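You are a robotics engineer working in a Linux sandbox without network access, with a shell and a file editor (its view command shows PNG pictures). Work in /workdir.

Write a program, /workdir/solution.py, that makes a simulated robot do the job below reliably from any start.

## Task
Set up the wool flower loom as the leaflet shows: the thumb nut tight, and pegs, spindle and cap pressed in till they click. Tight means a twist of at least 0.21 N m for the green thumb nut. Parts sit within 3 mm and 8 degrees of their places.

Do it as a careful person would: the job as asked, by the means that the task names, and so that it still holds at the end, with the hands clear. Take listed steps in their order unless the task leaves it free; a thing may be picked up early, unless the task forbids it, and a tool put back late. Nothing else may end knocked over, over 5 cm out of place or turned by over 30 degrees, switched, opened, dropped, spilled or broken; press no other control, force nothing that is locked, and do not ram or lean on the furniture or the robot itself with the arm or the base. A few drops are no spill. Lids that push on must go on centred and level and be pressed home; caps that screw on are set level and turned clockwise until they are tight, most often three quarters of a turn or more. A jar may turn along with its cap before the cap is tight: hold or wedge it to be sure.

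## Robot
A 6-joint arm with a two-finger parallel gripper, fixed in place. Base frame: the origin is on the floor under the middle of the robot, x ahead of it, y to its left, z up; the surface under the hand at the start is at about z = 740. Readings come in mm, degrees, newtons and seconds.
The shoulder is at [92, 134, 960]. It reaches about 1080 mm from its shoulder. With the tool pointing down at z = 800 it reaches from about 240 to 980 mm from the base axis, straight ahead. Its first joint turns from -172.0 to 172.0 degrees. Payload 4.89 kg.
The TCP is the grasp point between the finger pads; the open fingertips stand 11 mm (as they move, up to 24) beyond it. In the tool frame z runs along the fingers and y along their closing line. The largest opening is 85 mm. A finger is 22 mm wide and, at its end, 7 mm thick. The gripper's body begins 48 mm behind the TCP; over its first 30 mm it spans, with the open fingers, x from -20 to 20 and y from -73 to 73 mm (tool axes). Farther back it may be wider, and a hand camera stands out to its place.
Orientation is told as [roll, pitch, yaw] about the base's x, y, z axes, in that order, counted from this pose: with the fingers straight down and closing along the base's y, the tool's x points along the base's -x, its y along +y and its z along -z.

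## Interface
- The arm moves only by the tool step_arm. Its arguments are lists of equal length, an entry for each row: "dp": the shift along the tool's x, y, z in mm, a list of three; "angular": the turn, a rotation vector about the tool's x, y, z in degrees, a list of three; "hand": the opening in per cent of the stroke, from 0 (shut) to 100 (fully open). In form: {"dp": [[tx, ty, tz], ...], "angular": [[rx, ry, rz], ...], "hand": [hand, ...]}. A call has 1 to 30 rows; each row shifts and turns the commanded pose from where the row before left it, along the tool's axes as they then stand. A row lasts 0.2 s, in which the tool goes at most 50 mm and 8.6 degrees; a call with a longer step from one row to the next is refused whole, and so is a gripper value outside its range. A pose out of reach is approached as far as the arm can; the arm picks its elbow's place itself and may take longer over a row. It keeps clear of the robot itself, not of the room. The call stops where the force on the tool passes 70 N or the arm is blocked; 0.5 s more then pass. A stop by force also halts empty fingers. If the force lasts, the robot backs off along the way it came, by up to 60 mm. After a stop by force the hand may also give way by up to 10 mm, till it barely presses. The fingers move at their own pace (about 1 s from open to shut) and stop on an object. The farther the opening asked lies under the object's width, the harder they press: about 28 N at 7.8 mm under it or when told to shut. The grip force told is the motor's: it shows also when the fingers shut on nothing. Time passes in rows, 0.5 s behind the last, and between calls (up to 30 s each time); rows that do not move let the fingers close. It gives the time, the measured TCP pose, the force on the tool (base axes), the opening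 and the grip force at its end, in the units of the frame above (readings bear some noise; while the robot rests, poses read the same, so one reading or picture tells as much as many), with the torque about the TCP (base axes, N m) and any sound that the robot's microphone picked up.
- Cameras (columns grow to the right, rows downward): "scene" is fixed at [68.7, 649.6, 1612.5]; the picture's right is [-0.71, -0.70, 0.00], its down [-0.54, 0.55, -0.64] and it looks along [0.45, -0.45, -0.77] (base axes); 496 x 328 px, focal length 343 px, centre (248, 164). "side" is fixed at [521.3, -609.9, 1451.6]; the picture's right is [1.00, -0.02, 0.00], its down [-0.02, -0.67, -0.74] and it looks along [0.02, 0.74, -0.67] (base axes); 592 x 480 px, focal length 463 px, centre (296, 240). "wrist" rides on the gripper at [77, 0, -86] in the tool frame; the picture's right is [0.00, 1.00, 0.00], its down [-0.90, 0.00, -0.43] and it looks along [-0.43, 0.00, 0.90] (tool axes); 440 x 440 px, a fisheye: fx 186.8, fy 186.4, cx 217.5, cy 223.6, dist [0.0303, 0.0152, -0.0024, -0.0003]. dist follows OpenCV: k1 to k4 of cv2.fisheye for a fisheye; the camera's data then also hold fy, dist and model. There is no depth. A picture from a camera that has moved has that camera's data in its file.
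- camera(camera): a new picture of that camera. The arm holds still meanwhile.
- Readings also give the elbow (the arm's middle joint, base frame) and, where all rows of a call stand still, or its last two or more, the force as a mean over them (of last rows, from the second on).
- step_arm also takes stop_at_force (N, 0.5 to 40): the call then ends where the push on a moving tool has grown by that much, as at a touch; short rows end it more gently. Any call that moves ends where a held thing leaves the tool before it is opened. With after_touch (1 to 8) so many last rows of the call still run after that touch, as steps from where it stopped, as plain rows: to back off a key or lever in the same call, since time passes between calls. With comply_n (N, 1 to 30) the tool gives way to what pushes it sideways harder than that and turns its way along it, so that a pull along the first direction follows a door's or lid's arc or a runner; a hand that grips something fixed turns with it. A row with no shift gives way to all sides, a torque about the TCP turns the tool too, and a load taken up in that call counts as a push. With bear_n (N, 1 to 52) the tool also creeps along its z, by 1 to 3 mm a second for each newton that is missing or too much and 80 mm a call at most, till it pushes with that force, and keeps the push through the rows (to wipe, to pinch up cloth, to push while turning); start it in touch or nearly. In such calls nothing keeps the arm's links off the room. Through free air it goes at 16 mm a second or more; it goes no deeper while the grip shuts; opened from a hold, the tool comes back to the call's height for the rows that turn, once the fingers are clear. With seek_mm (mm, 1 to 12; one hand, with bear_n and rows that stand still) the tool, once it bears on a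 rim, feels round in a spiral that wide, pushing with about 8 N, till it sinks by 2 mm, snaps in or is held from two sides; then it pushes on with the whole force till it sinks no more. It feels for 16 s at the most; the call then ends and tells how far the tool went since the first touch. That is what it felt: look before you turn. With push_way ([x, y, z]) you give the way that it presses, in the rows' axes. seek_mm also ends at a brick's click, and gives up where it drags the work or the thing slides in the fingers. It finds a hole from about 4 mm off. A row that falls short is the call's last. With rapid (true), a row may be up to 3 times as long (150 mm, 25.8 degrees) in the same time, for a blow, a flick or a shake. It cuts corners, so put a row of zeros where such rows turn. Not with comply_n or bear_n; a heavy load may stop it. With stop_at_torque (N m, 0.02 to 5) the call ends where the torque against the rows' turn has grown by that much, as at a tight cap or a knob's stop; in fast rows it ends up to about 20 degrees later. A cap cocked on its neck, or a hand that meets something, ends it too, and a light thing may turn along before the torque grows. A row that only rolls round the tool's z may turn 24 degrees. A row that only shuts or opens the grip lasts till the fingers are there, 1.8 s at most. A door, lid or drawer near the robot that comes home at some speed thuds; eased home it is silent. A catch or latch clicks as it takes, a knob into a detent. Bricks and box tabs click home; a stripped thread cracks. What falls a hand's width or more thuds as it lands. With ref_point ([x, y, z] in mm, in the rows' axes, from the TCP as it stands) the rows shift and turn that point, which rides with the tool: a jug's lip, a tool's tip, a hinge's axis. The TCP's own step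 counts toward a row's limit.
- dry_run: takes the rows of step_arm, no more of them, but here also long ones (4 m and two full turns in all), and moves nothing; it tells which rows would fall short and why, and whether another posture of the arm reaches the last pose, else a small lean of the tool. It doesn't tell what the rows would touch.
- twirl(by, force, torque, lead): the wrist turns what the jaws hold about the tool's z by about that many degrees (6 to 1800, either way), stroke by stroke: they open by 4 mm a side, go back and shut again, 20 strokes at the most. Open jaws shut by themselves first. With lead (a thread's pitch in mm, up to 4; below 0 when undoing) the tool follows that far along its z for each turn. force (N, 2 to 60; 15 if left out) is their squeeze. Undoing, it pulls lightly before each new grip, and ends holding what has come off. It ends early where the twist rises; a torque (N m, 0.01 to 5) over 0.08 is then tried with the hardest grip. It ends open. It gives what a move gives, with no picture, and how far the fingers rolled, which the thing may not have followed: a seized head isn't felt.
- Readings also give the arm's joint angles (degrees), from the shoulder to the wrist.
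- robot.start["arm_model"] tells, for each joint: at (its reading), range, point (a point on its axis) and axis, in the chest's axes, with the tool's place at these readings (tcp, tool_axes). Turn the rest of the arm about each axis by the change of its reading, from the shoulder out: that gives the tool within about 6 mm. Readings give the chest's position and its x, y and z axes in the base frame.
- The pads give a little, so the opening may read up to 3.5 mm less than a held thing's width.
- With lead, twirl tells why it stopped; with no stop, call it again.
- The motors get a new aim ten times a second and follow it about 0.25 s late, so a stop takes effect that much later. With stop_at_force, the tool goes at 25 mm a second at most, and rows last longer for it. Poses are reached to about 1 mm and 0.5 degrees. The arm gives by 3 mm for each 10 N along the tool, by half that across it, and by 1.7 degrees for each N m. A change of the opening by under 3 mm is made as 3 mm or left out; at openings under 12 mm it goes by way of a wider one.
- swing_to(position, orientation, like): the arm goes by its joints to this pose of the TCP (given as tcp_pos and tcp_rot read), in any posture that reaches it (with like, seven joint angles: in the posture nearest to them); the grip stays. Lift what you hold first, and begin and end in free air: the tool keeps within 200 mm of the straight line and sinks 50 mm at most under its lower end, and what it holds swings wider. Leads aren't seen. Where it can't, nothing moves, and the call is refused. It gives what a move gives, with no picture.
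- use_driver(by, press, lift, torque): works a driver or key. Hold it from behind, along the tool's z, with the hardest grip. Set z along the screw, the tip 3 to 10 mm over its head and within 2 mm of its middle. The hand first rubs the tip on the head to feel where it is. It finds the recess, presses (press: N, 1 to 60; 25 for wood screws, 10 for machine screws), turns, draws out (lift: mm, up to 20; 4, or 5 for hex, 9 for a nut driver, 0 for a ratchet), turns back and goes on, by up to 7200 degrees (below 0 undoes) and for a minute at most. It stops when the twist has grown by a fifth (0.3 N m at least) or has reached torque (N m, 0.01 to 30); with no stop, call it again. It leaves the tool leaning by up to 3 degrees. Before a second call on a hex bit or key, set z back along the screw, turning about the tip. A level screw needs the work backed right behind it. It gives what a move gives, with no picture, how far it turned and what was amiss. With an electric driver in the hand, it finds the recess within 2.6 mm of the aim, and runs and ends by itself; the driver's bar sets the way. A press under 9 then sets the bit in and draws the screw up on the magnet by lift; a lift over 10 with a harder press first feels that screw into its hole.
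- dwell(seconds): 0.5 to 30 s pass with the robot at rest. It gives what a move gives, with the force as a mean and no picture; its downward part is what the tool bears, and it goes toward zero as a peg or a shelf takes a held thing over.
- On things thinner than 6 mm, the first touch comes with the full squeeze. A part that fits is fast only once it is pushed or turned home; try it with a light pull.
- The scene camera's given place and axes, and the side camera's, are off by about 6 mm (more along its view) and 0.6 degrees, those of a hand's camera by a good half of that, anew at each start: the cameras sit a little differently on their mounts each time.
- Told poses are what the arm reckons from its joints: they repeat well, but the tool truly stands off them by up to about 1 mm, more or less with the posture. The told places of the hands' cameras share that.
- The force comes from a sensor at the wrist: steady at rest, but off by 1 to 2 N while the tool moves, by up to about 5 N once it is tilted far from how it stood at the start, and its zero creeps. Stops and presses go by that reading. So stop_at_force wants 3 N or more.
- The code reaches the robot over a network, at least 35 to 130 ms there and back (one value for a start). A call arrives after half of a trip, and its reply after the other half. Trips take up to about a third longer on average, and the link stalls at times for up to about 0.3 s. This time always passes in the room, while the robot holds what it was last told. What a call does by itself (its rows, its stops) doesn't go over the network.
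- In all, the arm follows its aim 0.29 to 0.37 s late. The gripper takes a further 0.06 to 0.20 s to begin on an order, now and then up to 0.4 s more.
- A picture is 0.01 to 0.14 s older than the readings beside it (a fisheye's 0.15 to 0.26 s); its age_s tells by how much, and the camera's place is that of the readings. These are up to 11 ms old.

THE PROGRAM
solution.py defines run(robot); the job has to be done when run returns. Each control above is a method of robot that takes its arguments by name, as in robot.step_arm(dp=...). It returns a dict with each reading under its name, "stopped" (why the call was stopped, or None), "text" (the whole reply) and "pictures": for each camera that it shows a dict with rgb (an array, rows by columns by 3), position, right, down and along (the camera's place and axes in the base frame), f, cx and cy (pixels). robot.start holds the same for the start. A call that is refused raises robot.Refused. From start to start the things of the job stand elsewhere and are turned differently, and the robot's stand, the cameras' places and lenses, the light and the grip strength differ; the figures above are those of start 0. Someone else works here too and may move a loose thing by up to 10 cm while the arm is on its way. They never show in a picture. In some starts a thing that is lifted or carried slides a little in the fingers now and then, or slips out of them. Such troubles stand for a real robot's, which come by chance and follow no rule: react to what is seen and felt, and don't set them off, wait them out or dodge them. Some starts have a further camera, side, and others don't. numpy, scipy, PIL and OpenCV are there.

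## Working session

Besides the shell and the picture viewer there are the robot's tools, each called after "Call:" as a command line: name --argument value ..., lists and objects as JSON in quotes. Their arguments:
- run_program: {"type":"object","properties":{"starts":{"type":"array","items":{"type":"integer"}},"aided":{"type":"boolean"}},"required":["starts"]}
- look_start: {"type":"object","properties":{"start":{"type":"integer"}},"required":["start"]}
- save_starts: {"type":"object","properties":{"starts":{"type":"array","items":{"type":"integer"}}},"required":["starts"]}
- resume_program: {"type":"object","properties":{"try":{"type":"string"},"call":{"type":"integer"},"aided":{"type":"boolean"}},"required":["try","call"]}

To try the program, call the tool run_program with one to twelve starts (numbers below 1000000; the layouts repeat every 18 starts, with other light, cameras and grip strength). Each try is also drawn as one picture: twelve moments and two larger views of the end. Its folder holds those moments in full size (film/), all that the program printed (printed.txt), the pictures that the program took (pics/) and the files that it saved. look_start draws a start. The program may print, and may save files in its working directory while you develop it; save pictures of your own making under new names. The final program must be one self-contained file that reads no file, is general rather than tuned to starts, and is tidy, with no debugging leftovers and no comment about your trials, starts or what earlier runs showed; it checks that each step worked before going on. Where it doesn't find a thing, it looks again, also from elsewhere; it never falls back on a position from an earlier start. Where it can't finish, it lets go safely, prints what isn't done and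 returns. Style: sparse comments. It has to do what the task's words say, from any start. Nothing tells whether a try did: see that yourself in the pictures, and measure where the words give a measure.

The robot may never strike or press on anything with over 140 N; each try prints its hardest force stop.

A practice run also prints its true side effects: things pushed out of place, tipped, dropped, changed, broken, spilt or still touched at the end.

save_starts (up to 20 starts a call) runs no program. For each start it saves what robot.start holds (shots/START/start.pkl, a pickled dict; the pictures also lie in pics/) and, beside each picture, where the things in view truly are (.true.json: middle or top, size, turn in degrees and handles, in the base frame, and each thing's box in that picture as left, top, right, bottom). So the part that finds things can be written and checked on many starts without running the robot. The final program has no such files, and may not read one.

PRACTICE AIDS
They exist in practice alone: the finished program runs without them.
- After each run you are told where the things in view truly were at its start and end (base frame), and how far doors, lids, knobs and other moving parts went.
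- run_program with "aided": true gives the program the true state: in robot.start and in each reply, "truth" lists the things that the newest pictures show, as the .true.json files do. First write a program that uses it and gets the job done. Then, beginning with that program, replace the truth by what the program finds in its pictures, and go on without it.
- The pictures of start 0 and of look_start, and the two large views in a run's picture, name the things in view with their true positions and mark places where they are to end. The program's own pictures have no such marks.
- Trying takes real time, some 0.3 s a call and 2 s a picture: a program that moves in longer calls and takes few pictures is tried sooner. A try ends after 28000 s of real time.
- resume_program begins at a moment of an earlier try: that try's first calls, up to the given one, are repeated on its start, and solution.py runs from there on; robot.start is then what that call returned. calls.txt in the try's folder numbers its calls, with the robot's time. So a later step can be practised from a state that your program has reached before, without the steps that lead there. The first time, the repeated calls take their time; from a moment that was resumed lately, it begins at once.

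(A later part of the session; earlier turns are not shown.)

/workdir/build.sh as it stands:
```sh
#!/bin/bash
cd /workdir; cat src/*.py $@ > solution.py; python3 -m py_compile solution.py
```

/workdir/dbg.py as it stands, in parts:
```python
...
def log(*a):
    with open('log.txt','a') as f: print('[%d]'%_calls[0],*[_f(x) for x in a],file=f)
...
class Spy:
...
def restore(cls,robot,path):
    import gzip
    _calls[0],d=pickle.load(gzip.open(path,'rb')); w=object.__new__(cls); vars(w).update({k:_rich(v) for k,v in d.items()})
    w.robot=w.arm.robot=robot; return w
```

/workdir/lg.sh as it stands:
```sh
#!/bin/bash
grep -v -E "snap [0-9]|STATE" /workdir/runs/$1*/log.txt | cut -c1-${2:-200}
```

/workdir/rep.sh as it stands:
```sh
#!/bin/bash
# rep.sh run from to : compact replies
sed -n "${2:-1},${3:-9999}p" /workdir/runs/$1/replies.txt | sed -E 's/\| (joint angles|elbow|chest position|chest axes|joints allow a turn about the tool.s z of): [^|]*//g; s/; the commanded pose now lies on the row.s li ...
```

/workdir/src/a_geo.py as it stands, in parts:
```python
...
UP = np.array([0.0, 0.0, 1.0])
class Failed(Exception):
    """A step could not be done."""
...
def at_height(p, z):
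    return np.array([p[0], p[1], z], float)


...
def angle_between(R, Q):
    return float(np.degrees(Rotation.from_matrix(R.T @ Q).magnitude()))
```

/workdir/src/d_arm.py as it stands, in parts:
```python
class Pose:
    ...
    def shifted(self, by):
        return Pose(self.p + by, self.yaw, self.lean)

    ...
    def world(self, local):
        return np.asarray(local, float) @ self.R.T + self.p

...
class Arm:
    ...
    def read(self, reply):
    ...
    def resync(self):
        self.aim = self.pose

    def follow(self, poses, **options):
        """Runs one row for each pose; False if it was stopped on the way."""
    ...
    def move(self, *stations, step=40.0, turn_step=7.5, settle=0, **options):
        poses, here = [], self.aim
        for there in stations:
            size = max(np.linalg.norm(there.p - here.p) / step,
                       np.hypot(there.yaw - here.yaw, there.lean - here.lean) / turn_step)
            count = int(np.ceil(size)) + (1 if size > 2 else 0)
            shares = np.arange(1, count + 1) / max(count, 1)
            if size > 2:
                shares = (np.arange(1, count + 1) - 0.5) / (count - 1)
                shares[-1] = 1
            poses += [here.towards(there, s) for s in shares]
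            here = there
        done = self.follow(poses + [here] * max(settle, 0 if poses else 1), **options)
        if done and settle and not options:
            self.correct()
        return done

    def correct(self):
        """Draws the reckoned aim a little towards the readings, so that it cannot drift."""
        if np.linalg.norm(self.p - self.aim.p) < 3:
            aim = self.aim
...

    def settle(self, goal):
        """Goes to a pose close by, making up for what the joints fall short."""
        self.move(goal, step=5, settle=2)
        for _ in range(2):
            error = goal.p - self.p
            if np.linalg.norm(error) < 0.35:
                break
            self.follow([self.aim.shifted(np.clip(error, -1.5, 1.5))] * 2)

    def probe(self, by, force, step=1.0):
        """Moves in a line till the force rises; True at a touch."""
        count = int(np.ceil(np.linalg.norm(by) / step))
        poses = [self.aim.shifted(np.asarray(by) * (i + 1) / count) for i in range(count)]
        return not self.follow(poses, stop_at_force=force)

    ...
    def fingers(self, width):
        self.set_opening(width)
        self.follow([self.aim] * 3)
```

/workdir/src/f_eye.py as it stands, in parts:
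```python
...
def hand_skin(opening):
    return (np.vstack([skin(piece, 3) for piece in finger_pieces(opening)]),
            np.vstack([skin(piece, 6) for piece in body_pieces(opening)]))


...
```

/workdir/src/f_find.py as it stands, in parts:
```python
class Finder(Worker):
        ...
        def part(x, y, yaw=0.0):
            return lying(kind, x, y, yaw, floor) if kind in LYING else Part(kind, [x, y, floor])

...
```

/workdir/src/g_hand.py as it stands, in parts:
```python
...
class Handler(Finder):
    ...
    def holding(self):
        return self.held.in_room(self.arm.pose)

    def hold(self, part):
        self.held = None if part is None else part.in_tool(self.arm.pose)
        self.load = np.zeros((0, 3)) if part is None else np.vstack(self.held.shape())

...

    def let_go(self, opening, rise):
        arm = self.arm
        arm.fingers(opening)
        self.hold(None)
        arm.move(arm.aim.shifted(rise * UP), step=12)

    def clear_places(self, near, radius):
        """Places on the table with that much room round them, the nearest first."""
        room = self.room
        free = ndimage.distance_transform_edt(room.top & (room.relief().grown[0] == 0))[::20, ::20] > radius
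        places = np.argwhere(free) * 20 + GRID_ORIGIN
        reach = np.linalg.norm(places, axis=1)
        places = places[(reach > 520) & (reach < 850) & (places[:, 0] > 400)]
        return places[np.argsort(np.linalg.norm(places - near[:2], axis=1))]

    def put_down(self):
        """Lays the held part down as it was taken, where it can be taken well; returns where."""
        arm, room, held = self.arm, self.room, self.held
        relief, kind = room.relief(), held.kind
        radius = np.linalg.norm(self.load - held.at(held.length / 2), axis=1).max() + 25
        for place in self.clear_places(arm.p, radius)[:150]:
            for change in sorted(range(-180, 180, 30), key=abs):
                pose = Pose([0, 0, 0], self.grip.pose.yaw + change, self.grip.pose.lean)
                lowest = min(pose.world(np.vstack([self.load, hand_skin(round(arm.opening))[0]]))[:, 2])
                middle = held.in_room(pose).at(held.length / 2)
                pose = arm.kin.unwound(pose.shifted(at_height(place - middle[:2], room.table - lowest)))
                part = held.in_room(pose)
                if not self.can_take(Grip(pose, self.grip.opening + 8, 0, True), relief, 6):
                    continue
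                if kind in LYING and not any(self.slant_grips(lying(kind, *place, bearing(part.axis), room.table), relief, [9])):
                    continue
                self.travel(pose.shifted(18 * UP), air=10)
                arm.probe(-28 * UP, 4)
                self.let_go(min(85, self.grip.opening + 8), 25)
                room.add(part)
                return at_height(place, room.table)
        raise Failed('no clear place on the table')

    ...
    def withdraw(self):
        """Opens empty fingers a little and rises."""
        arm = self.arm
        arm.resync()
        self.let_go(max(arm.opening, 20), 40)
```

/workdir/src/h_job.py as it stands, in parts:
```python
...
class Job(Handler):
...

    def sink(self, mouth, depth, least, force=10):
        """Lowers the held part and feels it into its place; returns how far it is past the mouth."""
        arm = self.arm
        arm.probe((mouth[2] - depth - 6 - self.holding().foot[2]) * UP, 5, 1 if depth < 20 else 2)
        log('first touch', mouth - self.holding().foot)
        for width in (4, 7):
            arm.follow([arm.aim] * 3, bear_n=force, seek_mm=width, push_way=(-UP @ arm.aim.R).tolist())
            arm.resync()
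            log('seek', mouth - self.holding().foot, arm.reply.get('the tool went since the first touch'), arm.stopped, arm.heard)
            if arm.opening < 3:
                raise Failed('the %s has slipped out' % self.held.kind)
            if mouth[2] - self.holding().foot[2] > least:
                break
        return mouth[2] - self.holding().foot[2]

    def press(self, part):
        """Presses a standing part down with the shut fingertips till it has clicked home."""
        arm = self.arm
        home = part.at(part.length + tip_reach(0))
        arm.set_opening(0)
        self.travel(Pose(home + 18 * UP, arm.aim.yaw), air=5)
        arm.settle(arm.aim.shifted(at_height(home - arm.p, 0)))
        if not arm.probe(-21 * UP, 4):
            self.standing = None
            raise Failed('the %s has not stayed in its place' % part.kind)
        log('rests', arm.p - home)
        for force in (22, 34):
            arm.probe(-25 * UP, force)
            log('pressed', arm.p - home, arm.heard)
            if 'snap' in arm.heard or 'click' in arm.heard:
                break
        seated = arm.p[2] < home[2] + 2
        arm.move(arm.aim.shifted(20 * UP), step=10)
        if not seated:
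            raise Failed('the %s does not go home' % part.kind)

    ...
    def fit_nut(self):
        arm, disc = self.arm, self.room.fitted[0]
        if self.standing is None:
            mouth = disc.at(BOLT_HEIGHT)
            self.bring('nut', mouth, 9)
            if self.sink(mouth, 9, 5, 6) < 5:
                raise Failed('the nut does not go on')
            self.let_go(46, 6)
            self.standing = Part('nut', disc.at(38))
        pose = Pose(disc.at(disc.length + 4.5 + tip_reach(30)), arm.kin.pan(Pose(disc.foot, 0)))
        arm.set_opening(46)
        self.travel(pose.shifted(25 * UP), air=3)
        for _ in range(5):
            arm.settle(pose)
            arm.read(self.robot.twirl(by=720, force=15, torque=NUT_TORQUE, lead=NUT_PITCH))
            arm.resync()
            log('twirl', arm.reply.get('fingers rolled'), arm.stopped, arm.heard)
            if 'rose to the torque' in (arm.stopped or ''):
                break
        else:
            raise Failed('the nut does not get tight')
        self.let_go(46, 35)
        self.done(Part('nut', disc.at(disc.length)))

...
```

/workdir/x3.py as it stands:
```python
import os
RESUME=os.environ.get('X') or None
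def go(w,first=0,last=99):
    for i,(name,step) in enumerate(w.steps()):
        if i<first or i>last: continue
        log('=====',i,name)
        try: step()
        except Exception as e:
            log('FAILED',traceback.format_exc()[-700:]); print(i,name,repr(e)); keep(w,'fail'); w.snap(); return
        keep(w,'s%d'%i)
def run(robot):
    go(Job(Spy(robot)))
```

Call:
run_program --starts '[3]'

```text
start 3: the program ran to its end; ended at 520 s after 174 calls; force stops 0; side effects: none; picture: runs/019_start3/film.png
truly, at the start (base frame, mm): white petal disc middle [680.0, 561.0, 755.0], turned -173.0 degrees; orange wool bobbin middle [655.0, 738.0, 770.0], turned -140.0 degrees; blue yarn guide middle [637.0, -10.0, 782.0], turned -90.0 degrees; green thumb nut middle [456.0, 657.0, 748.0], turned -123.0 degrees; orange loom peg middle [621.0, -178.0, 747.0], turned 122.0 degrees; orange loom peg middle [465.0, 358.0, 747.0], turned -147.0 degrees; orange loom peg middle [662.0, -60.0, 747.0], turned -54.0 degrees; orange loom peg middle [714.0, -2.0, 747.0], turned 40.0 degrees; yellow loom peg middle [460.0, 154.0, 747.0], turned 105.0 degrees; yellow loom peg middle [482.0, 8.0, 747.0], turned 43.0 degrees; yellow loom peg middle [698.0, 294.0, 747.0], turned -17.0 degrees; yellow loom peg middle [700.0, -81.0, 747.0], turned 57.0 degrees; wooden spindle middle [469.0, 272.0, 750.0], turned 89.0 degrees; red spindle cap middle [418.0, -65.0, 750.0], turned 95.0 degrees; peg block middle [595.0, 32.0, 750.0], turned -90.0 degrees; leaflet middle [925.0, 287.0, 873.0], turned -82.0 degrees
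truly, at the end (base frame, mm): white petal disc middle [605.0, 355.0, 777.0], turned -90.0 degrees; orange wool bobbin middle [655.0, 738.0, 770.0], turned -140.0 degrees; blue yarn guide middle [637.0, -10.0, 782.0], turned -90.0 degrees; green thumb nut middle [605.0, 355.0, 800.0], turned -167.0 degrees; orange loom peg middle [621.0, -178.0, 747.0], turned 122.0 degrees; orange loom peg middle [465.0, 358.0, 747.0], turned -147.0 degrees; orange loom peg middle [662.0, -60.0, 747.0], turned -54.0 degrees; orange loom peg middle [714.0, -2.0, 747.0], turned 40.0 degrees; yellow loom peg middle [460.0, 154.0, 747.0], turned 105.0 degrees; yellow loom peg middle [482.0, 8.0, 747.0], turned 43.0 degrees; yellow loom peg middle [638.0, 322.0, 785.0], turned 11.0 degrees; yellow loom peg middle [638.0, 389.0, 790.0], turned 74.0 degrees; wooden spindle middle [469.0, 272.0, 750.0], turned 89.0 degrees; red spindle cap middle [418.0, -65.0, 750.0], turned 95.0 degrees; leaflet middle [925.0, 287.0, 873.0], turned -82.0 degrees; peg block middle [595.0, 32.0, 750.0], turned -90.0 degrees
4 a yellow peg Failed('the yellow does not go home')
```

```bash
cd /workdir; ./lg.sh 019 | tail -n +14
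```

```text
[56] found nut 0.63 [456.61, 655.85] 0.84 740.0
[56] fetch ('nut', [456.61, 655.85, 740.0], [0.0, 0.0, 1.0], 0.0) (55.15, 0.0, 46)
[58] still nut [0.0, 0.5] 0.58
[63] gripped nut 30 30.7 37.5 [-0.31, 0.95, 1.04]
[71] first touch [-0.62, -0.24, 3.7]
[72] seek [0.24, 0.48, 8.7] [-0.8, -0.5, -5.0] stopped in row 3: it sank and bears again, or is held from two sides; the commanded pose is now the measured one 
[79] twirl 720.0 None 
[83] twirl 720.0 None 
[87] twirl 720.0 None 
[91] twirl 9.0 the twist at the wrist rose to the torque asked for 
[93] ===== 3 a yellow peg
[95] found yellow 0.81 [696.6, 293.5, 80.68] 0.96 740.0
[95] fetch ('yellow', [693.29, 273.34, 745.07], [0.161, 0.983, 0.083], 170.7) None
[95] shift (90.0, 0.0, 49.48, 41.48)
[97] still yellow [-0.5, 2.0] 0.68
[102] touch [-0.01, 0.19, -2.28]
[104] gripped yellow 41.48 42.2 37.6 [-0.11, 0.19, -0.48]
[111] found yellow 0.67 [740.83, 299.86, 80.51] 0.87 740.0
[111] fetch ('yellow', [737.46, 279.71, 745.07], [0.164, 0.983, 0.083], 170.5) (-99.49, 35.24, 25)
[114] still yellow [-1.0, 0.5] 0.68
[119] touch [0.3, -0.77, -1.18]
[123] gripped yellow 12 11.5 38.4 [0.5, -0.17, 0.92]
[125] in hand [-0.5, 0.0] 0.57
[127] in hand [-1.0, 0.5] 0.28
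[131] first touch [-0.33, -0.5, 3.14]
[132] seek [1.31, -1.51, 5.6] [-1.5, 1.2, -0.2] None 
[139] rests [3.65, -3.43, 6.3]
[140] pressed [4.45, -3.63, -0.1] snap
[141] ===== 4 a yellow peg
[143] found yellow 0.68 [699.52, -81.06, 304.11] 0.91 740.0
[143] fetch ('yellow', [688.07, -64.14, 745.07], [0.559, -0.825, 0.083], 34.1) (124.11, 35.24, 25)
[145] still yellow [-0.5, 1.0] 0.06
[150] touch [1.15, -0.36, -1.08]
[154] gripped yellow 12 11.5 37.8 [0.25, -1.16, 1.02]
[156] in hand [0.0, 1.5] 0.34
[158] in hand [0.5, 1.0] 0.35
[162] first touch [-0.81, 0.43, 5.3]
[163] seek [-1.42, -0.18, 6.6] [0.1, 1.1, -0.7] None 
[170] rests [-2.84, 3.0, 6.8]
[171] pressed [-2.44, 3.1, 5.7] 
[172] pressed [-2.14, 3.0, 4.4] 
[173] FAILED Traceback (most recent call last):
  File "solution.py", line 1600, in go
    try: step()
         ~~~~^^
  File "solution.py", line 1505, in fit_peg
    self.fit_pressed(colour, self.room.fitted[0].ring(radius, angle), PIN_DEPTH)
    ~~~~~~~~~~~~~~~~^^^^^^^^^^^^^^^^^^^^^^^^^^^^^^^^^^^^^^^^^^^^^^^^^^^^^^^^^^^^
  File "solution.py", line 1501, in fit_pressed
    self.press(part)
    ~~~~~~~~~~^^^^^^
  File "solution.py", line 1446, in press
    raise Failed('the %s does not go home' % part.kind)
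<run_path>.Failed: the yellow does not go home
```

```bash
cd /workdir; ./rep.sh 019_start3 132 140 | cut -c1-260
```

```text
[132] step_arm {'bear_n': 10, 'seek_mm': 4, 'push_way': [-0.7631242596589257, 0.0, 0.6462517809027812]} 3 0.0 | 422.0 | pos: [655.6, 315.0, 800.2] | rot: [-0.4, 49.9, -23.5] | force: [5.7, -6.0, 5.5] | mean force: [1.04, 1.82, 6.38] | torque: [-0.15, 0.1, 0.18
[133] step_arm {} 3 27.647058823529413 | 424.1 | pos: [655.5, 314.9, 800.3] | rot: [-0.4, 49.9, -23.5] | force: [1.0, 1.5, -1.2] | mean force: [0.9, 1.29, -1.15] | torque: [-0.1, 0.14, 0.18] | opening: 23.7 | ff: 0.0 
[134] step_arm {} 5 27.647058823529413 | 425.8 | pos: [652.2, 318.2, 842.2] | rot: [-0.1, 50.3, -23.3] | force: [1.2, 1.4, -1.6] | torque: [-0.08, 0.25, 0.18] | opening: 23.7 | ff: 0.1 
[135] step_arm {} 10 0.0 | 428.5 | pos: [634.3, 324.9, 845.3] | rot: [0.0, 0.3, -23.1] | force: [0.4, 0.2, 0.1] | mean force: [0.57, 0.5, 0.12] | torque: [-0.03, 0.04, 0.02] | opening: 0.0 | ff: 30.2 
[136] step_arm {} 4 0.0 | 429.9 | pos: [638.0, 320.9, 845.2] | rot: [0.0, 0.4, -23.1] | force: [0.2, 0.4, 0.3] | mean force: [0.3, 0.28, 0.35] | torque: [-0.06, 0.02, 0.03] | opening: 0.0 | ff: 30.7 
[137] step_arm {} 2 0.0 | 431.0 | pos: [639.5, 319.3, 846.3] | rot: [0.0, 0.4, -23.1] | force: [0.5, 0.9, 0.2] | torque: [-0.16, 0.07, 0.01] | opening: 0.0 | ff: 30.7 
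[138] step_arm {} 2 0.0 | 432.0 | pos: [641.2, 318.1, 848.2] | rot: [0.0, 0.4, -23.1] | force: [0.4, 0.6, -0.1] | torque: [-0.11, 0.04, 0.02] | opening: 0.0 | ff: 30.9 
[139] step_arm {'stop_at_force': 4} 21 0.0 | 435.6 | pos: [641.5, 317.9, 836.2] | rot: [0.0, 0.4, -23.1] | force: [0.5, 0.5, 0.0] | torque: [-0.08, 0.04, 0.03] | opening: 0.0 | ff: 30.8 | stopped in row 15: TOUCH
[140] step_arm {'stop_at_force': 22} 25 0.0 | 440.1 | pos: [642.3, 317.7, 829.8] | rot: [0.2, 0.0, -23.1] | force: [0.9, -0.3, 3.1] | torque: [-0.15, 0.06, 0.03] | opening: 0.0 | ff: 28.7 | heard: snap | stopped in row 19: TOUCH
```

```bash
cd /workdir; for n in 47 71 131 162; do ./rep.sh 019_start3 $n $((n+3)) | sed -E "s/'push_way': [^}]*//" | cut -c1-330; echo; done
```

```text
[47] step_arm {} 2 0.0 | 88.5 | pos: [605.7, 354.2, 852.9] | rot: [0.0, -0.8, 122.0] | force: [0.3, 0.1, -1.1] | torque: [-0.03, 0.03, 0.03] | opening: 34.0 | ff: 37.9 
[48] step_arm {} 2 0.0 | 89.6 | pos: [605.7, 354.3, 852.9] | rot: [0.0, -0.8, 122.0] | force: [0.2, 0.4, -1.6] | torque: [-0.07, 0.02, 0.03] | opening: 34.0 | ff: 38.4 
[49] step_arm {'stop_at_force': 5} 29 0.0 | 92.8 | pos: [605.6, 354.3, 830.7] | rot: [0.2, -0.5, 122.0] | force: [-0.2, -0.1, -1.4] | torque: [-0.05, -0.03, 0.04] | opening: 34.0 | ff: 37.9 | stopped in row 13: TOUCH
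[50] step_arm {'bear_n': 10, 'seek_mm': 4, } 3 0.0 | 103.8 | pos: [605.6, 354.1, 800.0] | rot: [0.3, -1.2, 120.6] | force: [-0.1, -0.3, 0.4] | mean force: [0.14, 0.21, 4.35] | torque: [-0.14, 0.04, -0.01] | opening: 33.7 | ff: 37.4 | the tool went since the first touch: [0.1, -0.3, -0.9] | stopped in row 3: it sank and bears aga

[71] step_arm {'stop_at_force': 5} 22 0.0 | 135.5 | pos: [605.8, 355.0, 831.6] | rot: [0.0, -0.1, 20.2] | force: [0.5, 0.3, 0.4] | torque: [-0.08, 0.08, 0.02] | opening: 30.7 | ff: 37.5 | stopped in row 13: TOUCH
[72] step_arm {'bear_n': 6, 'seek_mm': 4, } 3 0.0 | 138.4 | pos: [605.1, 354.4, 826.6] | rot: [-0.1, 0.3, 20.5] | force: [-0.1, -0.1, 0.1] | mean force: [-1.43, -0.71, 4.66] | torque: [0.0, 0.02, -0.01] | opening: 30.7 | ff: 37.6 | the tool went since the first touch: [-0.8, -0.5, -5.0] | stopped in row 3: it sank and bears agai
[73] step_arm {} 3 54.11764705882353 | 140.0 | pos: [605.1, 354.4, 826.6] | rot: [-0.1, 0.3, 20.5] | force: [0.5, 0.7, 0.5] | mean force: [0.04, 0.38, 0.27] | torque: [-0.13, 0.08, 0.02] | opening: 46.2 | ff: 0.1 
[74] step_arm {} 1 54.11764705882353 | 140.9 | pos: [604.9, 354.5, 831.9] | rot: [-0.1, 0.3, 20.5] | force: [-0.1, 0.4, -0.2] | torque: [-0.08, -0.02, 0.0] | opening: 46.2 | ff: 0.1 

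[131] step_arm {'stop_at_force': 5} 18 0.0 | 404.2 | pos: [657.1, 313.8, 802.7] | rot: [0.2, 49.8, -23.1] | force: [0.5, 2.0, 0.7] | torque: [-0.09, 0.13, 0.17] | opening: 11.5 | ff: 37.7 | stopped in row 14: TOUCH
[132] step_arm {'bear_n': 10, 'seek_mm': 4, } 3 0.0 | 422.0 | pos: [655.6, 315.0, 800.2] | rot: [-0.4, 49.9, -23.5] | force: [5.7, -6.0, 5.5] | mean force: [1.04, 1.82, 6.38] | torque: [-0.15, 0.1, 0.18] | opening: 11.5 | ff: 38.0 | the tool went since the first touch: [-1.5, 1.2, -0.2] 
[133] step_arm {} 3 27.647058823529413 | 424.1 | pos: [655.5, 314.9, 800.3] | rot: [-0.4, 49.9, -23.5] | force: [1.0, 1.5, -1.2] | mean force: [0.9, 1.29, -1.15] | torque: [-0.1, 0.14, 0.18] | opening: 23.7 | ff: 0.0 
[134] step_arm {} 5 27.647058823529413 | 425.8 | pos: [652.2, 318.2, 842.2] | rot: [-0.1, 50.3, -23.3] | force: [1.2, 1.4, -1.6] | torque: [-0.08, 0.25, 0.18] | opening: 23.7 | ff: 0.1 

[162] step_arm {'stop_at_force': 5} 19 0.0 | 479.3 | pos: [641.6, 407.6, 801.8] | rot: [-0.1, 50.0, 81.2] | force: [-0.5, 1.2, -0.7] | torque: [0.05, -0.16, 0.13] | opening: 11.5 | ff: 37.7 | stopped in row 15: TOUCH
[163] step_arm {'bear_n': 10, 'seek_mm': 4, } 3 0.0 | 496.8 | pos: [641.7, 409.3, 799.8] | rot: [0.2, 51.9, 83.5] | force: [-15.4, 4.4, 10.7] | mean force: [-1.55, 1.31, 9.21] | torque: [-0.23, 0.19, -0.14] | opening: 11.8 | ff: 37.4 | the tool went since the first touch: [0.1, 1.1, -0.7] 
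[164] step_arm {} 3 27.647058823529413 | 499.1 | pos: [641.4, 409.4, 799.9] | rot: [0.2, 52.0, 83.5] | force: [-1.6, 1.3, 1.3] | mean force: [-1.26, 1.49, 1.45] | torque: [-0.03, -0.21, 0.19] | opening: 23.7 | ff: 0.1 
[165] step_arm {} 5 27.647058823529413 | 500.7 | pos: [646.5, 407.3, 841.7] | rot: [-1.4, 51.5, 82.7] | force: [-1.2, 1.1, 1.0] | torque: [-0.01, -0.19, 0.12] | opening: 23.7 | ff: 0.0 
```

```bash
cd /workdir; python3 - <<'E'
s=open('src/d_arm.py').read()
a=s.index("        if done and settle and not options:"); b=s.index("    def settle(")
s=s[:a]+'''        if done and settle and not options:
            if np.linalg.norm(self.p - here.p) > 1.6 or angle_between(self.pose.R, here.R) > 1:
                self.resync()
                done = self.follow([here] * 3)
        return done

'''+s[b:]
a=s.index("        self.move(goal, step=5, settle=2)"); b=s.index("    def probe(")
s=s[:a]+'''        self.move(goal, step=5, settle=2)
        error = goal.p - self.p
        if np.linalg.norm(error) > 0.5:
            self.follow([goal.shifted(0.7 * np.clip(error, -1.5, 1.5))] * 2)
        self.aim = self.aim.shifted(0.5 * (self.p - self.aim.p))

'''+s[b:]
open('src/d_arm.py','w').write(s)
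s=open('src/h_job.py').read()
a=s.index("    def sink("); b=s.index("    def press(")
s=s[:a]+'''    def sink(self, mouth, depth, least, force=10):
        """Lowers the held part and feels it into its place, till it is at least so far past the mouth."""
        arm = self.arm

        def sunk():
            if arm.opening < 3:
                raise Failed('the %s has slipped out' % self.held.kind)
            return mouth[2] - self.holding().foot[2]

        arm.probe((sunk() - depth - 6) * UP, 5, 1 if depth < 20 else 2)
        log('first touch', mouth - self.holding().foot)
        for width in (4, 7):
            if sunk() > least:
                break
            arm.follow([arm.aim] * 3, bear_n=force, seek_mm=width, push_way=(-UP @ arm.aim.R).tolist())
            log('seek', mouth - self.holding().foot, arm.reply.get('the tool went since the first touch'), (arm.stopped or '')[:40], arm.heard)
            if not arm.stopped:
                arm.follow([arm.aim] * 6, comply_n=2)
                log('relaxed', mouth - self.holding().foot, arm.force, arm.stopped)
            arm.resync()
        if sunk() < least:
            raise Failed('the %s does not go into its place' % self.held.kind)
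        arm.probe(-12 * UP, force)
        log('pushed', mouth - self.holding().foot, arm.force, arm.heard)

'''+s[b:]
s=s.replace("        arm.settle(arm.aim.shifted(at_height(home - arm.p, 0)))\n","        arm.settle(arm.aim)\n")
import re
s=re.sub(r"( +)if self\.sink\((.*?)\) < [^\n]*:\n +raise Failed[^\n]*\n",r"\1self.sink(\2)\n",s)
open('src/h_job.py','w').write(s)
E
grep -n "self.sink" src/h_job.py; grep STATE runs/019_start3/log.txt
cat > res.sh <<'E'
#!/bin/bash
# res.sh run state first [last]
cd /workdir; sed '/^def run/,$d' x3.py > x4.py
cat >> x4.py <<F
def run(robot):
    go(restore(Job,Spy(robot),'/workdir/runs/$1/$2.state'),$3,${4:-99})
F
./build.sh dbg.py x4.py; grep "STATE $2 " runs/$1/log.txt
E
chmod +x res.sh; ./res.sh 019_start3 s2 3
```

```text
115:        self.sink(mouth, BOLT_HEIGHT, BOLT_HEIGHT - 5)
130:            self.sink(mouth, 9, 5, 6)
153:            self.sink(mouth, 6, 2.5)
176:        self.sink(mouth, depth, depth - 10, 6)
191:        self.sink(mouth, 12, 7, 8)
[32] STATE s0 call 32
[54] STATE s1 call 54
[93] STATE s2 call 93
[141] STATE s3 call 141
[173] STATE fail call 173
[93] STATE s2 call 93
```

Call:
resume_program --try "019_start3" --call 93

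```text
start 3: the program ran to its end; ended at 1041 s after 358 calls; force stops 0; side effects: loom spindle is still touched; picture: runs/020_start3/film.png
truly, at the start (base frame, mm): white petal disc middle [680.0, 561.0, 755.0], turned -173.0 degrees; orange wool bobbin middle [655.0, 738.0, 770.0], turned -140.0 degrees; blue yarn guide middle [637.0, -10.0, 782.0], turned -90.0 degrees; green thumb nut middle [456.0, 657.0, 748.0], turned -123.0 degrees; orange loom peg middle [621.0, -178.0, 747.0], turned 122.0 degrees; orange loom peg middle [465.0, 358.0, 747.0], turned -147.0 degrees; orange loom peg middle [662.0, -60.0, 747.0], turned -54.0 degrees; orange loom peg middle [714.0, -2.0, 747.0], turned 40.0 degrees; yellow loom peg middle [460.0, 154.0, 747.0], turned 105.0 degrees; yellow loom peg middle [482.0, 8.0, 747.0], turned 43.0 degrees; yellow loom peg middle [698.0, 294.0, 747.0], turned -17.0 degrees; yellow loom peg middle [700.0, -81.0, 747.0], turned 57.0 degrees; wooden spindle middle [469.0, 272.0, 750.0], turned 89.0 degrees; red spindle cap middle [418.0, -65.0, 750.0], turned 95.0 degrees; peg block middle [595.0, 32.0, 750.0], turned -90.0 degrees; leaflet middle [925.0, 287.0, 873.0], turned -82.0 degrees
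truly, at the end (base frame, mm): white petal disc middle [605.0, 355.0, 777.0], turned -90.0 degrees; orange wool bobbin middle [655.0, 738.0, 770.0], turned -140.0 degrees; blue yarn guide middle [637.0, -10.0, 782.0], turned -90.0 degrees; green thumb nut middle [605.0, 355.0, 800.0], turned -167.0 degrees; orange loom peg middle [547.0, 355.0, 793.0], turned -7.0 degrees; orange loom peg middle [605.0, 413.0, 793.0], turned 120.0 degrees; orange loom peg middle [663.0, 356.0, 793.0], turned -40.0 degrees; orange loom peg middle [605.0, 297.0, 793.0], turned -62.0 degrees; yellow loom peg middle [572.0, 388.0, 785.0], turned 109.0 degrees; yellow loom peg middle [572.0, 322.0, 785.0], turned -80.0 degrees; yellow loom peg middle [638.0, 322.0, 785.0], turned 19.0 degrees; yellow loom peg middle [638.0, 389.0, 785.0], turned 71.0 degrees; wooden spindle middle [646.0, 201.0, 802.0], turned 118.0 degrees; red spindle cap middle [418.0, -65.0, 750.0], turned 95.0 degrees; peg block middle [595.0, 32.0, 750.0], turned -90.0 degrees; leaflet middle [925.0, 287.0, 873.0], turned -82.0 degrees
11 the spindle Failed('the spindle has not stayed in its place')
```

```bash
cd /workdir; ./lg.sh 020 | grep -v -E "gripped|  File|~~"
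```

```text
[93] ===== 3 a yellow peg
[95] found yellow 0.79 [696.66, 293.1, 80.56] 0.95 740.0
[95] fetch ('yellow', [693.31, 272.95, 745.07], [0.163, 0.983, 0.083], 170.6) None
[95] shift (90.0, 0.0, 49.48, 41.48)
[97] still yellow [0.0, 1.5] 0.69
[101] touch [0.14, 0.51, -2.38]
[111] found yellow 0.69 [740.01, 299.57, 80.55] 0.87 740.0
[111] fetch ('yellow', [736.66, 279.41, 745.07], [0.164, 0.983, 0.083], 170.5) (-99.45, 35.24, 25)
[114] still yellow [-1.0, 0.0] 0.69
[118] touch [0.02, 0.03, -1.18]
[122] in hand [0.0, -0.5] 0.6
[124] in hand [-1.0, 0.5] 0.33
[127] first touch [0.04, -0.4, 1.36]
[128] seek [0.02, -0.41, 5.75] [0.3, -0.5, -2.1] stopped in row 3: it sank and bears agai 
[129] pushed [0.06, -0.39, 5.77] [1.0, 1.5, 0.0] 
[135] rests [0.35, 0.57, 5.9]
[136] pressed [0.05, 0.97, -0.1] snap
[137] ===== 4 a yellow peg
[140] found yellow 0.69 [699.42, -81.53, 304.29] 0.92 740.0
[140] fetch ('yellow', [687.91, -64.65, 745.07], [0.561, -0.823, 0.083], 34.3) (124.29, 35.24, 25)
[142] still yellow [-0.5, 0.5] 0.05
[145] touch [0.54, -0.1, -1.18]
[150] in hand [0.0, 1.5] 0.34
[153] in hand [1.0, 1.0] 0.28
[155] first touch [-0.21, -0.27, 4.82]
[156] pushed [-0.25, -0.1, 6.22] [-1.0, 1.5, 2.0] 
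[162] rests [0.36, -0.5, 5.2]
[163] pressed [1.46, 0.0, 0.0] snap
[164] ===== 5 a yellow peg
[167] found yellow 0.54 [459.33, 154.04, 216.73] 0.82 740.0
[167] fetch ('yellow', [475.7, 166.25, 745.07], [-0.799, -0.596, 0.083], -53.3) None
[167] shift (0.0, 0.0, 28.0, 16.0)
[170] still yellow [-0.5, 0.0] 0.67
[174] touch [0.17, 0.57, -1.82]
[185] found yellow 0.36 [421.53, 398.73, 185.37] 0.69 740.0
[185] fetch ('yellow', [441.87, 400.64, 745.07], [-0.992, -0.093, 0.083], -84.6) (5.37, 35.24, 25)
[187] still yellow [-0.5, 1.0] 0.53
[191] touch [-0.45, -0.61, -1.08]
[195] in hand [0.0, 0.5] 0.38
[197] in hand [1.5, 1.0] 0.4
[200] first touch [-0.36, -0.04, 2.93]
[201] pushed [-0.33, -0.03, 5.42] [-0.8, 1.0, 2.2] 
[207] rests [0.33, -0.18, 4.9]
[208] pressed [0.53, 0.42, -0.3] snap
[209] ===== 6 a yellow peg
[211] found yellow 0.63 [481.37, 7.9, 155.13] 0.88 740.0
[211] fetch ('yellow', [499.9, -0.7, 745.07], [-0.904, 0.419, 0.083], -114.9) None
[211] shift (-180.0, 0.0, 28.0, 16.0)
[213] still yellow [-0.5, 0.5] 0.68
[217] touch [-0.42, 0.11, -1.72]
[227] found yellow 0.56 [519.11, -100.5, 95.03] 0.83 740.0
[227] fetch ('yellow', [520.9, -120.85, 745.07], [-0.087, 0.993, 0.083], -175.0) (-84.97, 35.24, 25)
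[229] still yellow [-1.0, 0.0] 0.42
[232] touch [0.16, 0.42, -1.18]
[236] in hand [0.0, -0.5] 0.37
[238] in hand [-0.5, -0.5] 0.24
[241] first touch [-0.34, -0.41, 4.83]
[242] pushed [-0.67, -0.57, 5.96] [3.6, -1.1, 0.9] 
[247] rests [0.22, 0.39, 5.8]
[248] pressed [1.32, 0.89, -0.2] snap
[249] ===== 7 an orange peg
[251] found orange 0.66 [713.58, -2.25, 143.51] 0.88 740.0
[251] fetch ('orange', [736.47, -19.17, 745.44], [-0.803, 0.594, 0.05], -126.5) None
[251] shift (0.0, 0.0, 24.0, 12.0)
[254] still orange [0.0, 0.5] 0.25
[257] touch [-0.59, -0.06, -1.75]
[267] found orange 0.61 [719.14, -1.06, 83.06] 0.84 740.0
[267] fetch ('orange', [715.7, -29.31, 745.44], [0.121, 0.991, 0.05], 173.1) (-96.94, 37.14, 25)
[269] still orange [-1.0, 0.5] 0.42
[273] touch [-0.17, -0.59, -0.9]
[278] in hand [-0.5, 0.0] 0.33
[280] in hand [-1.5, 0.5] 0.25
[283] first touch [-0.59, -0.63, 5.84]
[284] pushed [-0.65, -0.7, 7.3] [3.4, -0.2, 0.4] 
[290] rests [0.68, 0.75, 4.7]
[291] pressed [1.48, 0.65, -0.3] snap
[292] ===== 8 an orange peg
[295] found orange 0.53 [661.13, -60.72, 200.84] 0.78 740.0
[295] fetch ('orange', [687.74, -50.59, 745.44], [-0.933, -0.355, 0.05], -69.2) None
[295] shift (90.0, 0.0, 69.3, 57.3)
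[297] still orange [-1.0, 0.5] 0.43
[300] touch [0.22, 0.04, -4.19]
[310] found orange 0.35 [699.25, -100.66, 201.08] 0.68 740.0
[310] fetch ('orange', [725.81, -90.43, 745.44], [-0.932, -0.359, 0.05], -68.9) (21.08, 37.14, 25)
[312] still orange [-0.5, 0.5] 0.34
[316] touch [0.24, -0.39, -1.2]
[321] in hand [0.5, 1.0] 0.11
[323] in hand [-1.5, 0.0] 0.13
[326] first touch [-0.46, -0.09, 3.36]
[327] pushed [-0.57, -0.29, 5.32] [1.8, 1.3, -1.5] 
[334] rests [-0.01, 0.53, 4.8]
[335] pressed [0.99, 0.43, 0.0] snap
[336] ===== 9 an orange peg
[338] found orange 0.52 [464.89, 357.67, 32.59] 0.78 740.0
[338] fetch ('orange', [440.91, 342.34, 745.44], [0.842, 0.538, 0.05], 122.6) None
[338] shift (-0.0, 0.0, 24.0, 12.0)
[341] still orange [0.0, 0.0] 0.28
[345] touch [0.33, 0.1, -1.75]
[355] found orange 0.7 [462.5, 359.17, 60.84] 0.88 740.0
[355] fetch ('orange', [448.63, 334.31, 745.44], [0.487, 0.872, 0.05], 150.8) (-119.16, 37.14, 25)
[357] still orange [-0.5, 0.5] 0.52
[360] touch [-0.14, 0.1, -1.1]
[364] in hand [-0.5, 0.0] 0.25
[368] in hand [0.5, 1.0] 0.32
[371] first touch [-0.19, -0.2, 4.44]
[372] pushed [-0.57, -0.2, 7.33] [-1.3, 1.0, 2.6] 
[378] rests [0.1, 0.05, 4.9]
[379] pressed [1.0, 0.65, -0.1] snap
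[380] ===== 10 an orange peg
[382] found orange 0.67 [648.72, -228.76, 290.7] 0.85 740.0
[382] fetch ('orange', [638.66, -202.14, 745.44], [0.353, -0.934, 0.05], 20.7) (110.7, 37.14, 25)
[384] still orange [-0.5, 0.0] -0.17
[388] touch [-0.11, -0.33, -1.2]
[392] in hand [1.0, 0.5] 0.13
[396] in hand [-1.0, 0.5] 0.25
[398] first touch [-0.19, -0.12, 4.98]
[399] pushed [-0.22, -0.08, 7.31] [4.1, -0.7, 2.5] 
[405] rests [0.09, -0.34, 5.0]
[406] pressed [0.39, 0.66, -0.3] snap
[407] ===== 11 the spindle
[409] hole [629.25, 194.75, 762.0] [629.14, 194.75, 762.0]
[411] found spindle 0.9 [468.78, 272.16, 180.43] 0.98 740.0
[411] fetch ('spindle', [512.48, 272.48, 754.94], [-0.993, -0.007, -0.116], -89.6) None
[411] shift (360.0, 0.0, 22.0, 10.0)
[413] still spindle [0.5, -0.5] 0.74
[417] touch [0.22, 0.04, -1.61]
[426] found spindle 0.85 [440.04, 279.48, 150.98] 0.98 740.0
[426] fetch ('spindle', [478.26, 258.28, 754.94], [-0.869, 0.482, -0.116], -119.0) (-29.02, 46.66, 23)
[428] still spindle [-1.0, 0.0] 0.79
[432] touch [0.09, 0.38, -1.15]
[437] in hand [-1.0, 0.0] 0.36
[439] in hand [11.5, 0.5] 0.27
[442] first touch [0.32, -0.44, 0.42]
[443] seek [-0.84, 0.16, 9.91] [0.9, -0.2, -8.6] stopped in row 3: it sank and bears agai 
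[444] pushed [-0.97, 0.21, 9.85] [-0.5, 1.7, -0.2] 
[450] FAILED Traceback (most recent call last):
    try: step()
    self.fit_pressed('spindle', self.hole(SPINDLE_HOLE, 4.4) if self.standing is None else self.standing.at(11.5), 11.5)
    self.press(part)
    raise Failed('the %s has not stayed in its place' % part.kind)
<run_path>.Failed: the spindle has not stayed in its place
```

```bash
cd /workdir; python3 - <<'E'
import re
s=open('src/g_hand.py').read()
a=s.index("    def let_go("); b=s.index("    def clear_places(")
s=s[:a]+'''    def let_go(self, opening):
        """Opens the fingers and rises till they are above the part."""
        arm = self.arm
        top = arm.pose.world(self.load)[:, 2].max()
        arm.fingers(opening)
        self.hold(None)
        self.rise(top + 12 - arm.pose.world(hand_skin(0)[0])[:, 2].min())

    def rise(self, height):
        self.arm.move(self.arm.aim.shifted(height * UP), step=12, settle=1)

'''+s[b:]
s=s.replace("self.let_go(min(85, self.grip.opening + 8), 25)","self.let_go(min(85, self.grip.opening + 8))")
s=s.replace("        self.let_go(max(arm.opening, 20), 40)","        arm.fingers(max(arm.opening, 20))\n        self.hold(None)\n        self.rise(40)")
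open('src/g_hand.py','w').write(s)
s=open('src/h_job.py').read()
s=s.replace("        self.let_go(46, 35)\n","        self.rise(35)\n")
s=re.sub(r"self\.let_go\((.*), \d+\)",r"self.let_go(\1)",s)
open('src/h_job.py','w').write(s)
E
./res.sh 020_start3 s10 11
```

```text
[407] STATE s10 call 407
```

Call:
resume_program --try "020_start3" --call 407

```text
start 3: the program ran to its end; ended at 1211 s after 114 calls; force stops 0; side effects: none; picture: runs/021_start3/film.png
truly, at the start (base frame, mm): white petal disc middle [680.0, 561.0, 755.0], turned -173.0 degrees; orange wool bobbin middle [655.0, 738.0, 770.0], turned -140.0 degrees; blue yarn guide middle [637.0, -10.0, 782.0], turned -90.0 degrees; green thumb nut middle [456.0, 657.0, 748.0], turned -123.0 degrees; orange loom peg middle [621.0, -178.0, 747.0], turned 122.0 degrees; orange loom peg middle [465.0, 358.0, 747.0], turned -147.0 degrees; orange loom peg middle [662.0, -60.0, 747.0], turned -54.0 degrees; orange loom peg middle [714.0, -2.0, 747.0], turned 40.0 degrees; yellow loom peg middle [460.0, 154.0, 747.0], turned 105.0 degrees; yellow loom peg middle [482.0, 8.0, 747.0], turned 43.0 degrees; yellow loom peg middle [698.0, 294.0, 747.0], turned -17.0 degrees; yellow loom peg middle [700.0, -81.0, 747.0], turned 57.0 degrees; wooden spindle middle [469.0, 272.0, 750.0], turned 89.0 degrees; red spindle cap middle [418.0, -65.0, 750.0], turned 95.0 degrees; peg block middle [595.0, 32.0, 750.0], turned -90.0 degrees; leaflet middle [925.0, 287.0, 873.0], turned -82.0 degrees
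truly, at the end (base frame, mm): white petal disc middle [605.0, 355.0, 777.0], turned -90.0 degrees; orange wool bobbin middle [630.0, 195.0, 797.0], turned -171.0 degrees; blue yarn guide middle [560.0, 245.0, 782.0], turned -90.0 degrees; green thumb nut middle [605.0, 355.0, 800.0], turned -167.0 degrees; orange loom peg middle [547.0, 355.0, 793.0], turned -7.0 degrees; orange loom peg middle [605.0, 413.0, 793.0], turned 120.0 degrees; orange loom peg middle [663.0, 356.0, 793.0], turned -40.0 degrees; orange loom peg middle [605.0, 297.0, 793.0], turned -62.0 degrees; yellow loom peg middle [572.0, 388.0, 785.0], turned 109.0 degrees; yellow loom peg middle [572.0, 322.0, 785.0], turned -80.0 degrees; yellow loom peg middle [638.0, 322.0, 785.0], turned 19.0 degrees; yellow loom peg middle [638.0, 389.0, 785.0], turned 71.0 degrees; wooden spindle middle [630.0, 195.0, 794.0], turned 127.0 degrees; red spindle cap middle [630.0, 195.0, 839.0], turned -123.0 degrees; peg block middle [595.0, 32.0, 750.0], turned -90.0 degrees; leaflet middle [925.0, 287.0, 873.0], turned -82.0 degrees
```

```bash
cd /workdir; ./lg.sh 021 | grep -v -E "  File|~~" | tail -n +14
```

```text
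[437] in hand [-1.0, 0.0] 0.37
[439] in hand [11.5, 0.5] 0.29
[442] first touch [-0.7, -0.26, 1.18]
[443] seek [-1.49, 0.63, 11.25] [0.3, 0.1, -1.1]  
[444] relaxed [-1.49, 0.73, 11.25] [-4.2, 6.2, 6.4] None
[445] pushed [-1.11, 0.62, 12.0] [-3.0, 4.3, -2.5] snap
[451] rests [0.48, -0.31, -0.4]
[452] pressed [1.38, -0.41, -0.4] snap
[453] ===== 12 the bobbin
[456] found bobbin 0.9 [655.24, 736.92] 0.98 740.0
[456] fetch ('bobbin', [655.24, 736.92, 740.0], [0.0, 0.0, 1.0], 0.0) (48.36, 16.0, 64)
[458] still bobbin [-0.5, 1.0] 0.87
[461] gripped bobbin 48 46.6 36.2 [0.26, -0.1, -0.18]
[470] first touch [0.31, 0.64, 71.29]
[471] pushed [0.34, 0.55, 71.39] [2.3, 0.2, 0.5] 
[474] ===== 13 the cap
[476] found cap 0.79 [417.28, -65.15] 0.94 740.0
[476] fetch ('cap', [417.28, -65.15, 740.0], [0.0, 0.0, 1.0], 0.0) (-143.87, 8.0, 42)
[478] still cap [0.0, 0.0] 0.82
[482] gripped cap 26 25.5 37.8 [-0.05, -0.41, -0.12]
[490] first touch [-0.99, 0.57, 8.19]
[491] pushed [-0.69, 0.12, 9.49] [1.0, 0.2, -2.0] snap
[497] rests [0.28, -0.11, 0.7]
[498] pressed [0.78, -0.11, 0.8] snap
[499] ===== 14 the guide
[501] hole [559.35, 244.9, 762.0] [559.18, 244.84, 762.0]
[503] found guide 0.62 636.0 -10.19 89.93 0.84 89.84
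[503] fetch ('guide', [636.0, -10.19, 748.0], [0.0, 0.0, 1.0], 89.9) (-0.07, 0.0, 26)
[505] still guide [-1.0, -0.5] 0.29
[509] gripped guide 10 10.0 37.9 [-0.4, -0.31, -0.51]
[516] first touch [-0.52, 0.07, 2.4]
[517] seek [-2.34, 0.63, 14.98] [2.3, -1.9, -0.9]  
[518] relaxed [-2.74, 0.74, 14.99] [-6.3, 7.5, 7.7] None
[519] pushed [-3.09, 0.87, 15.1] [0.2, 1.3, 0.2] 
```

View /workdir/runs/021_start3/film.png

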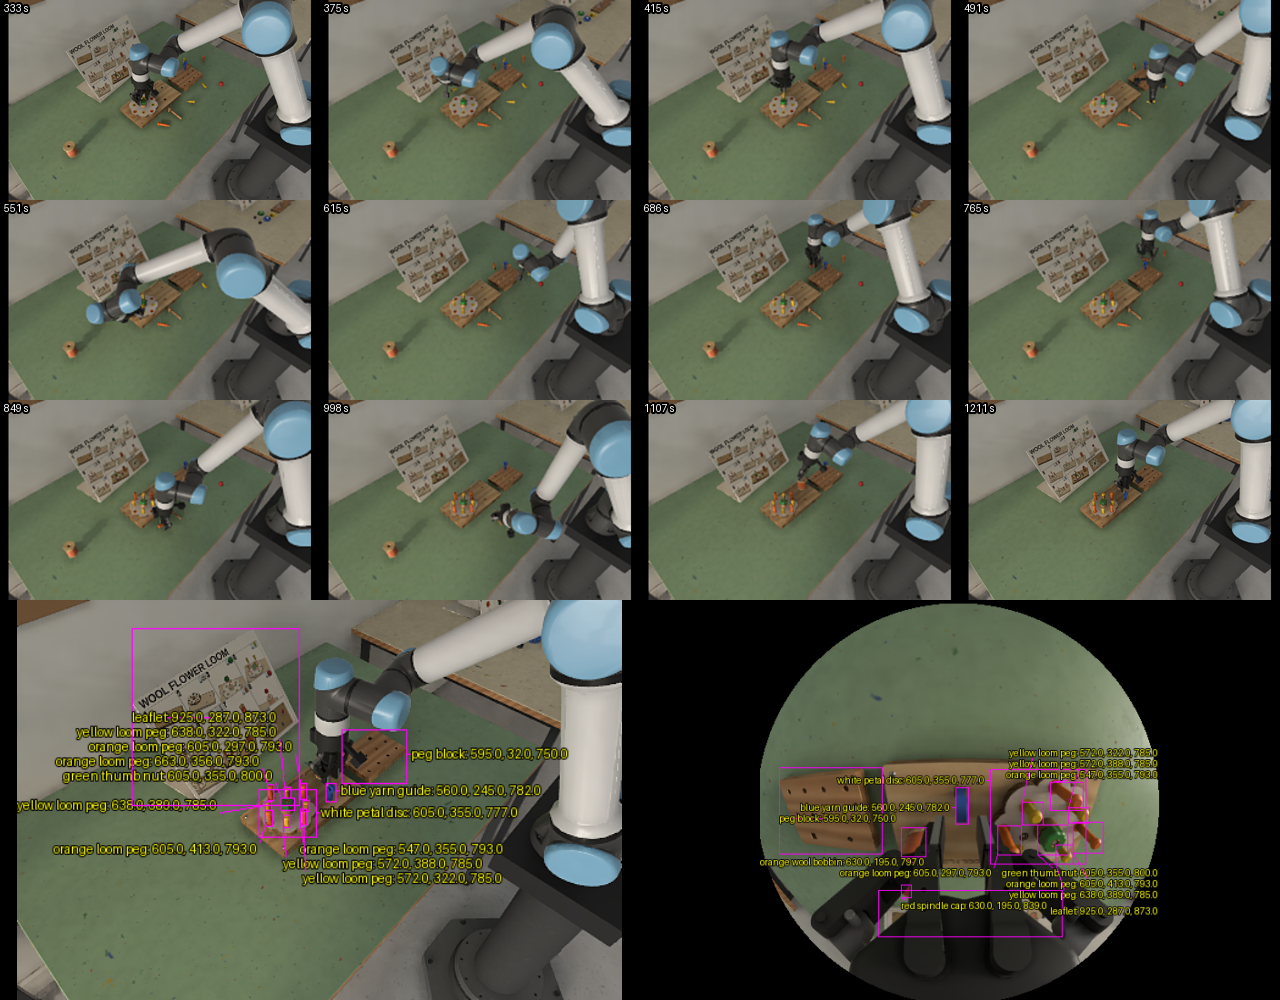

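```bash
cd /workdir; ./rep.sh 021_start3 109 114 | sed -E "s/'push_way': [^}]*//" | cut -c1-290
```

```text
[516] step_arm {'stop_at_force': 5} 25 0.0 | 1185.7 | pos: [559.3, 244.3, 827.2] | rot: [0.2, -0.3, -0.4] | force: [1.0, 0.1, -0.3] | torque: [-0.06, 0.22, 0.02] | opening: 10.0 | ff: 37.7 | stopped in row 11: TOUCH
[517] step_arm {'bear_n': 8, 'seek_mm': 4, } 3 0.0 | 1204.4 | pos: [561.7, 242.8, 814.6] | rot: [1.0, 0.2, -0.3] | force: [-6.8, 8.0, 7.6] | mean force: [0.26, 0.1, 6.74] | torque: [0.34, 0.58, 0.04] | opening: 10.0 | ff: 37.6 | the tool went since the first touch: [2.3, -1.9, -0.9] 
[518] step_arm {'comply_n': 2} 6 0.0 | 1206.2 | pos: [562.1, 242.8, 814.6] | rot: [0.9, 0.2, -0.3] | force: [-6.3, 7.5, 7.7] | mean force: [-6.37, 7.62, 7.82] | torque: [0.35, 0.59, 0.03] | opening: 10.0 | ff: 37.9 
[519] step_arm {'stop_at_force': 8} 12 0.0 | 1207.7 | pos: [562.1, 243.5, 814.5] | rot: [0.2, -0.1, -0.4] | force: [0.2, 1.3, 0.2] | torque: [-0.03, 0.03, 0.02] | opening: 10.0 | ff: 37.6 | stopped in row 5: TOUCH
[520] step_arm {} 3 30.58823529411765 | 1209.4 | pos: [562.1, 243.6, 814.5] | rot: [0.2, -0.1, -0.3] | force: [0.8, 0.3, -0.6] | mean force: [0.76, 0.57, -0.4] | torque: [-0.04, 0.08, 0.01] | opening: 25.5 | ff: 0.0 
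[521] step_arm {} 6 30.58823529411765 | 1211.2 | pos: [562.5, 243.4, 851.6] | rot: [0.2, -0.1, -0.3] | force: [1.6, 0.2, -0.8] | torque: [-0.04, 0.21, 0.01] | opening: 25.5 | ff: 0.0 
```

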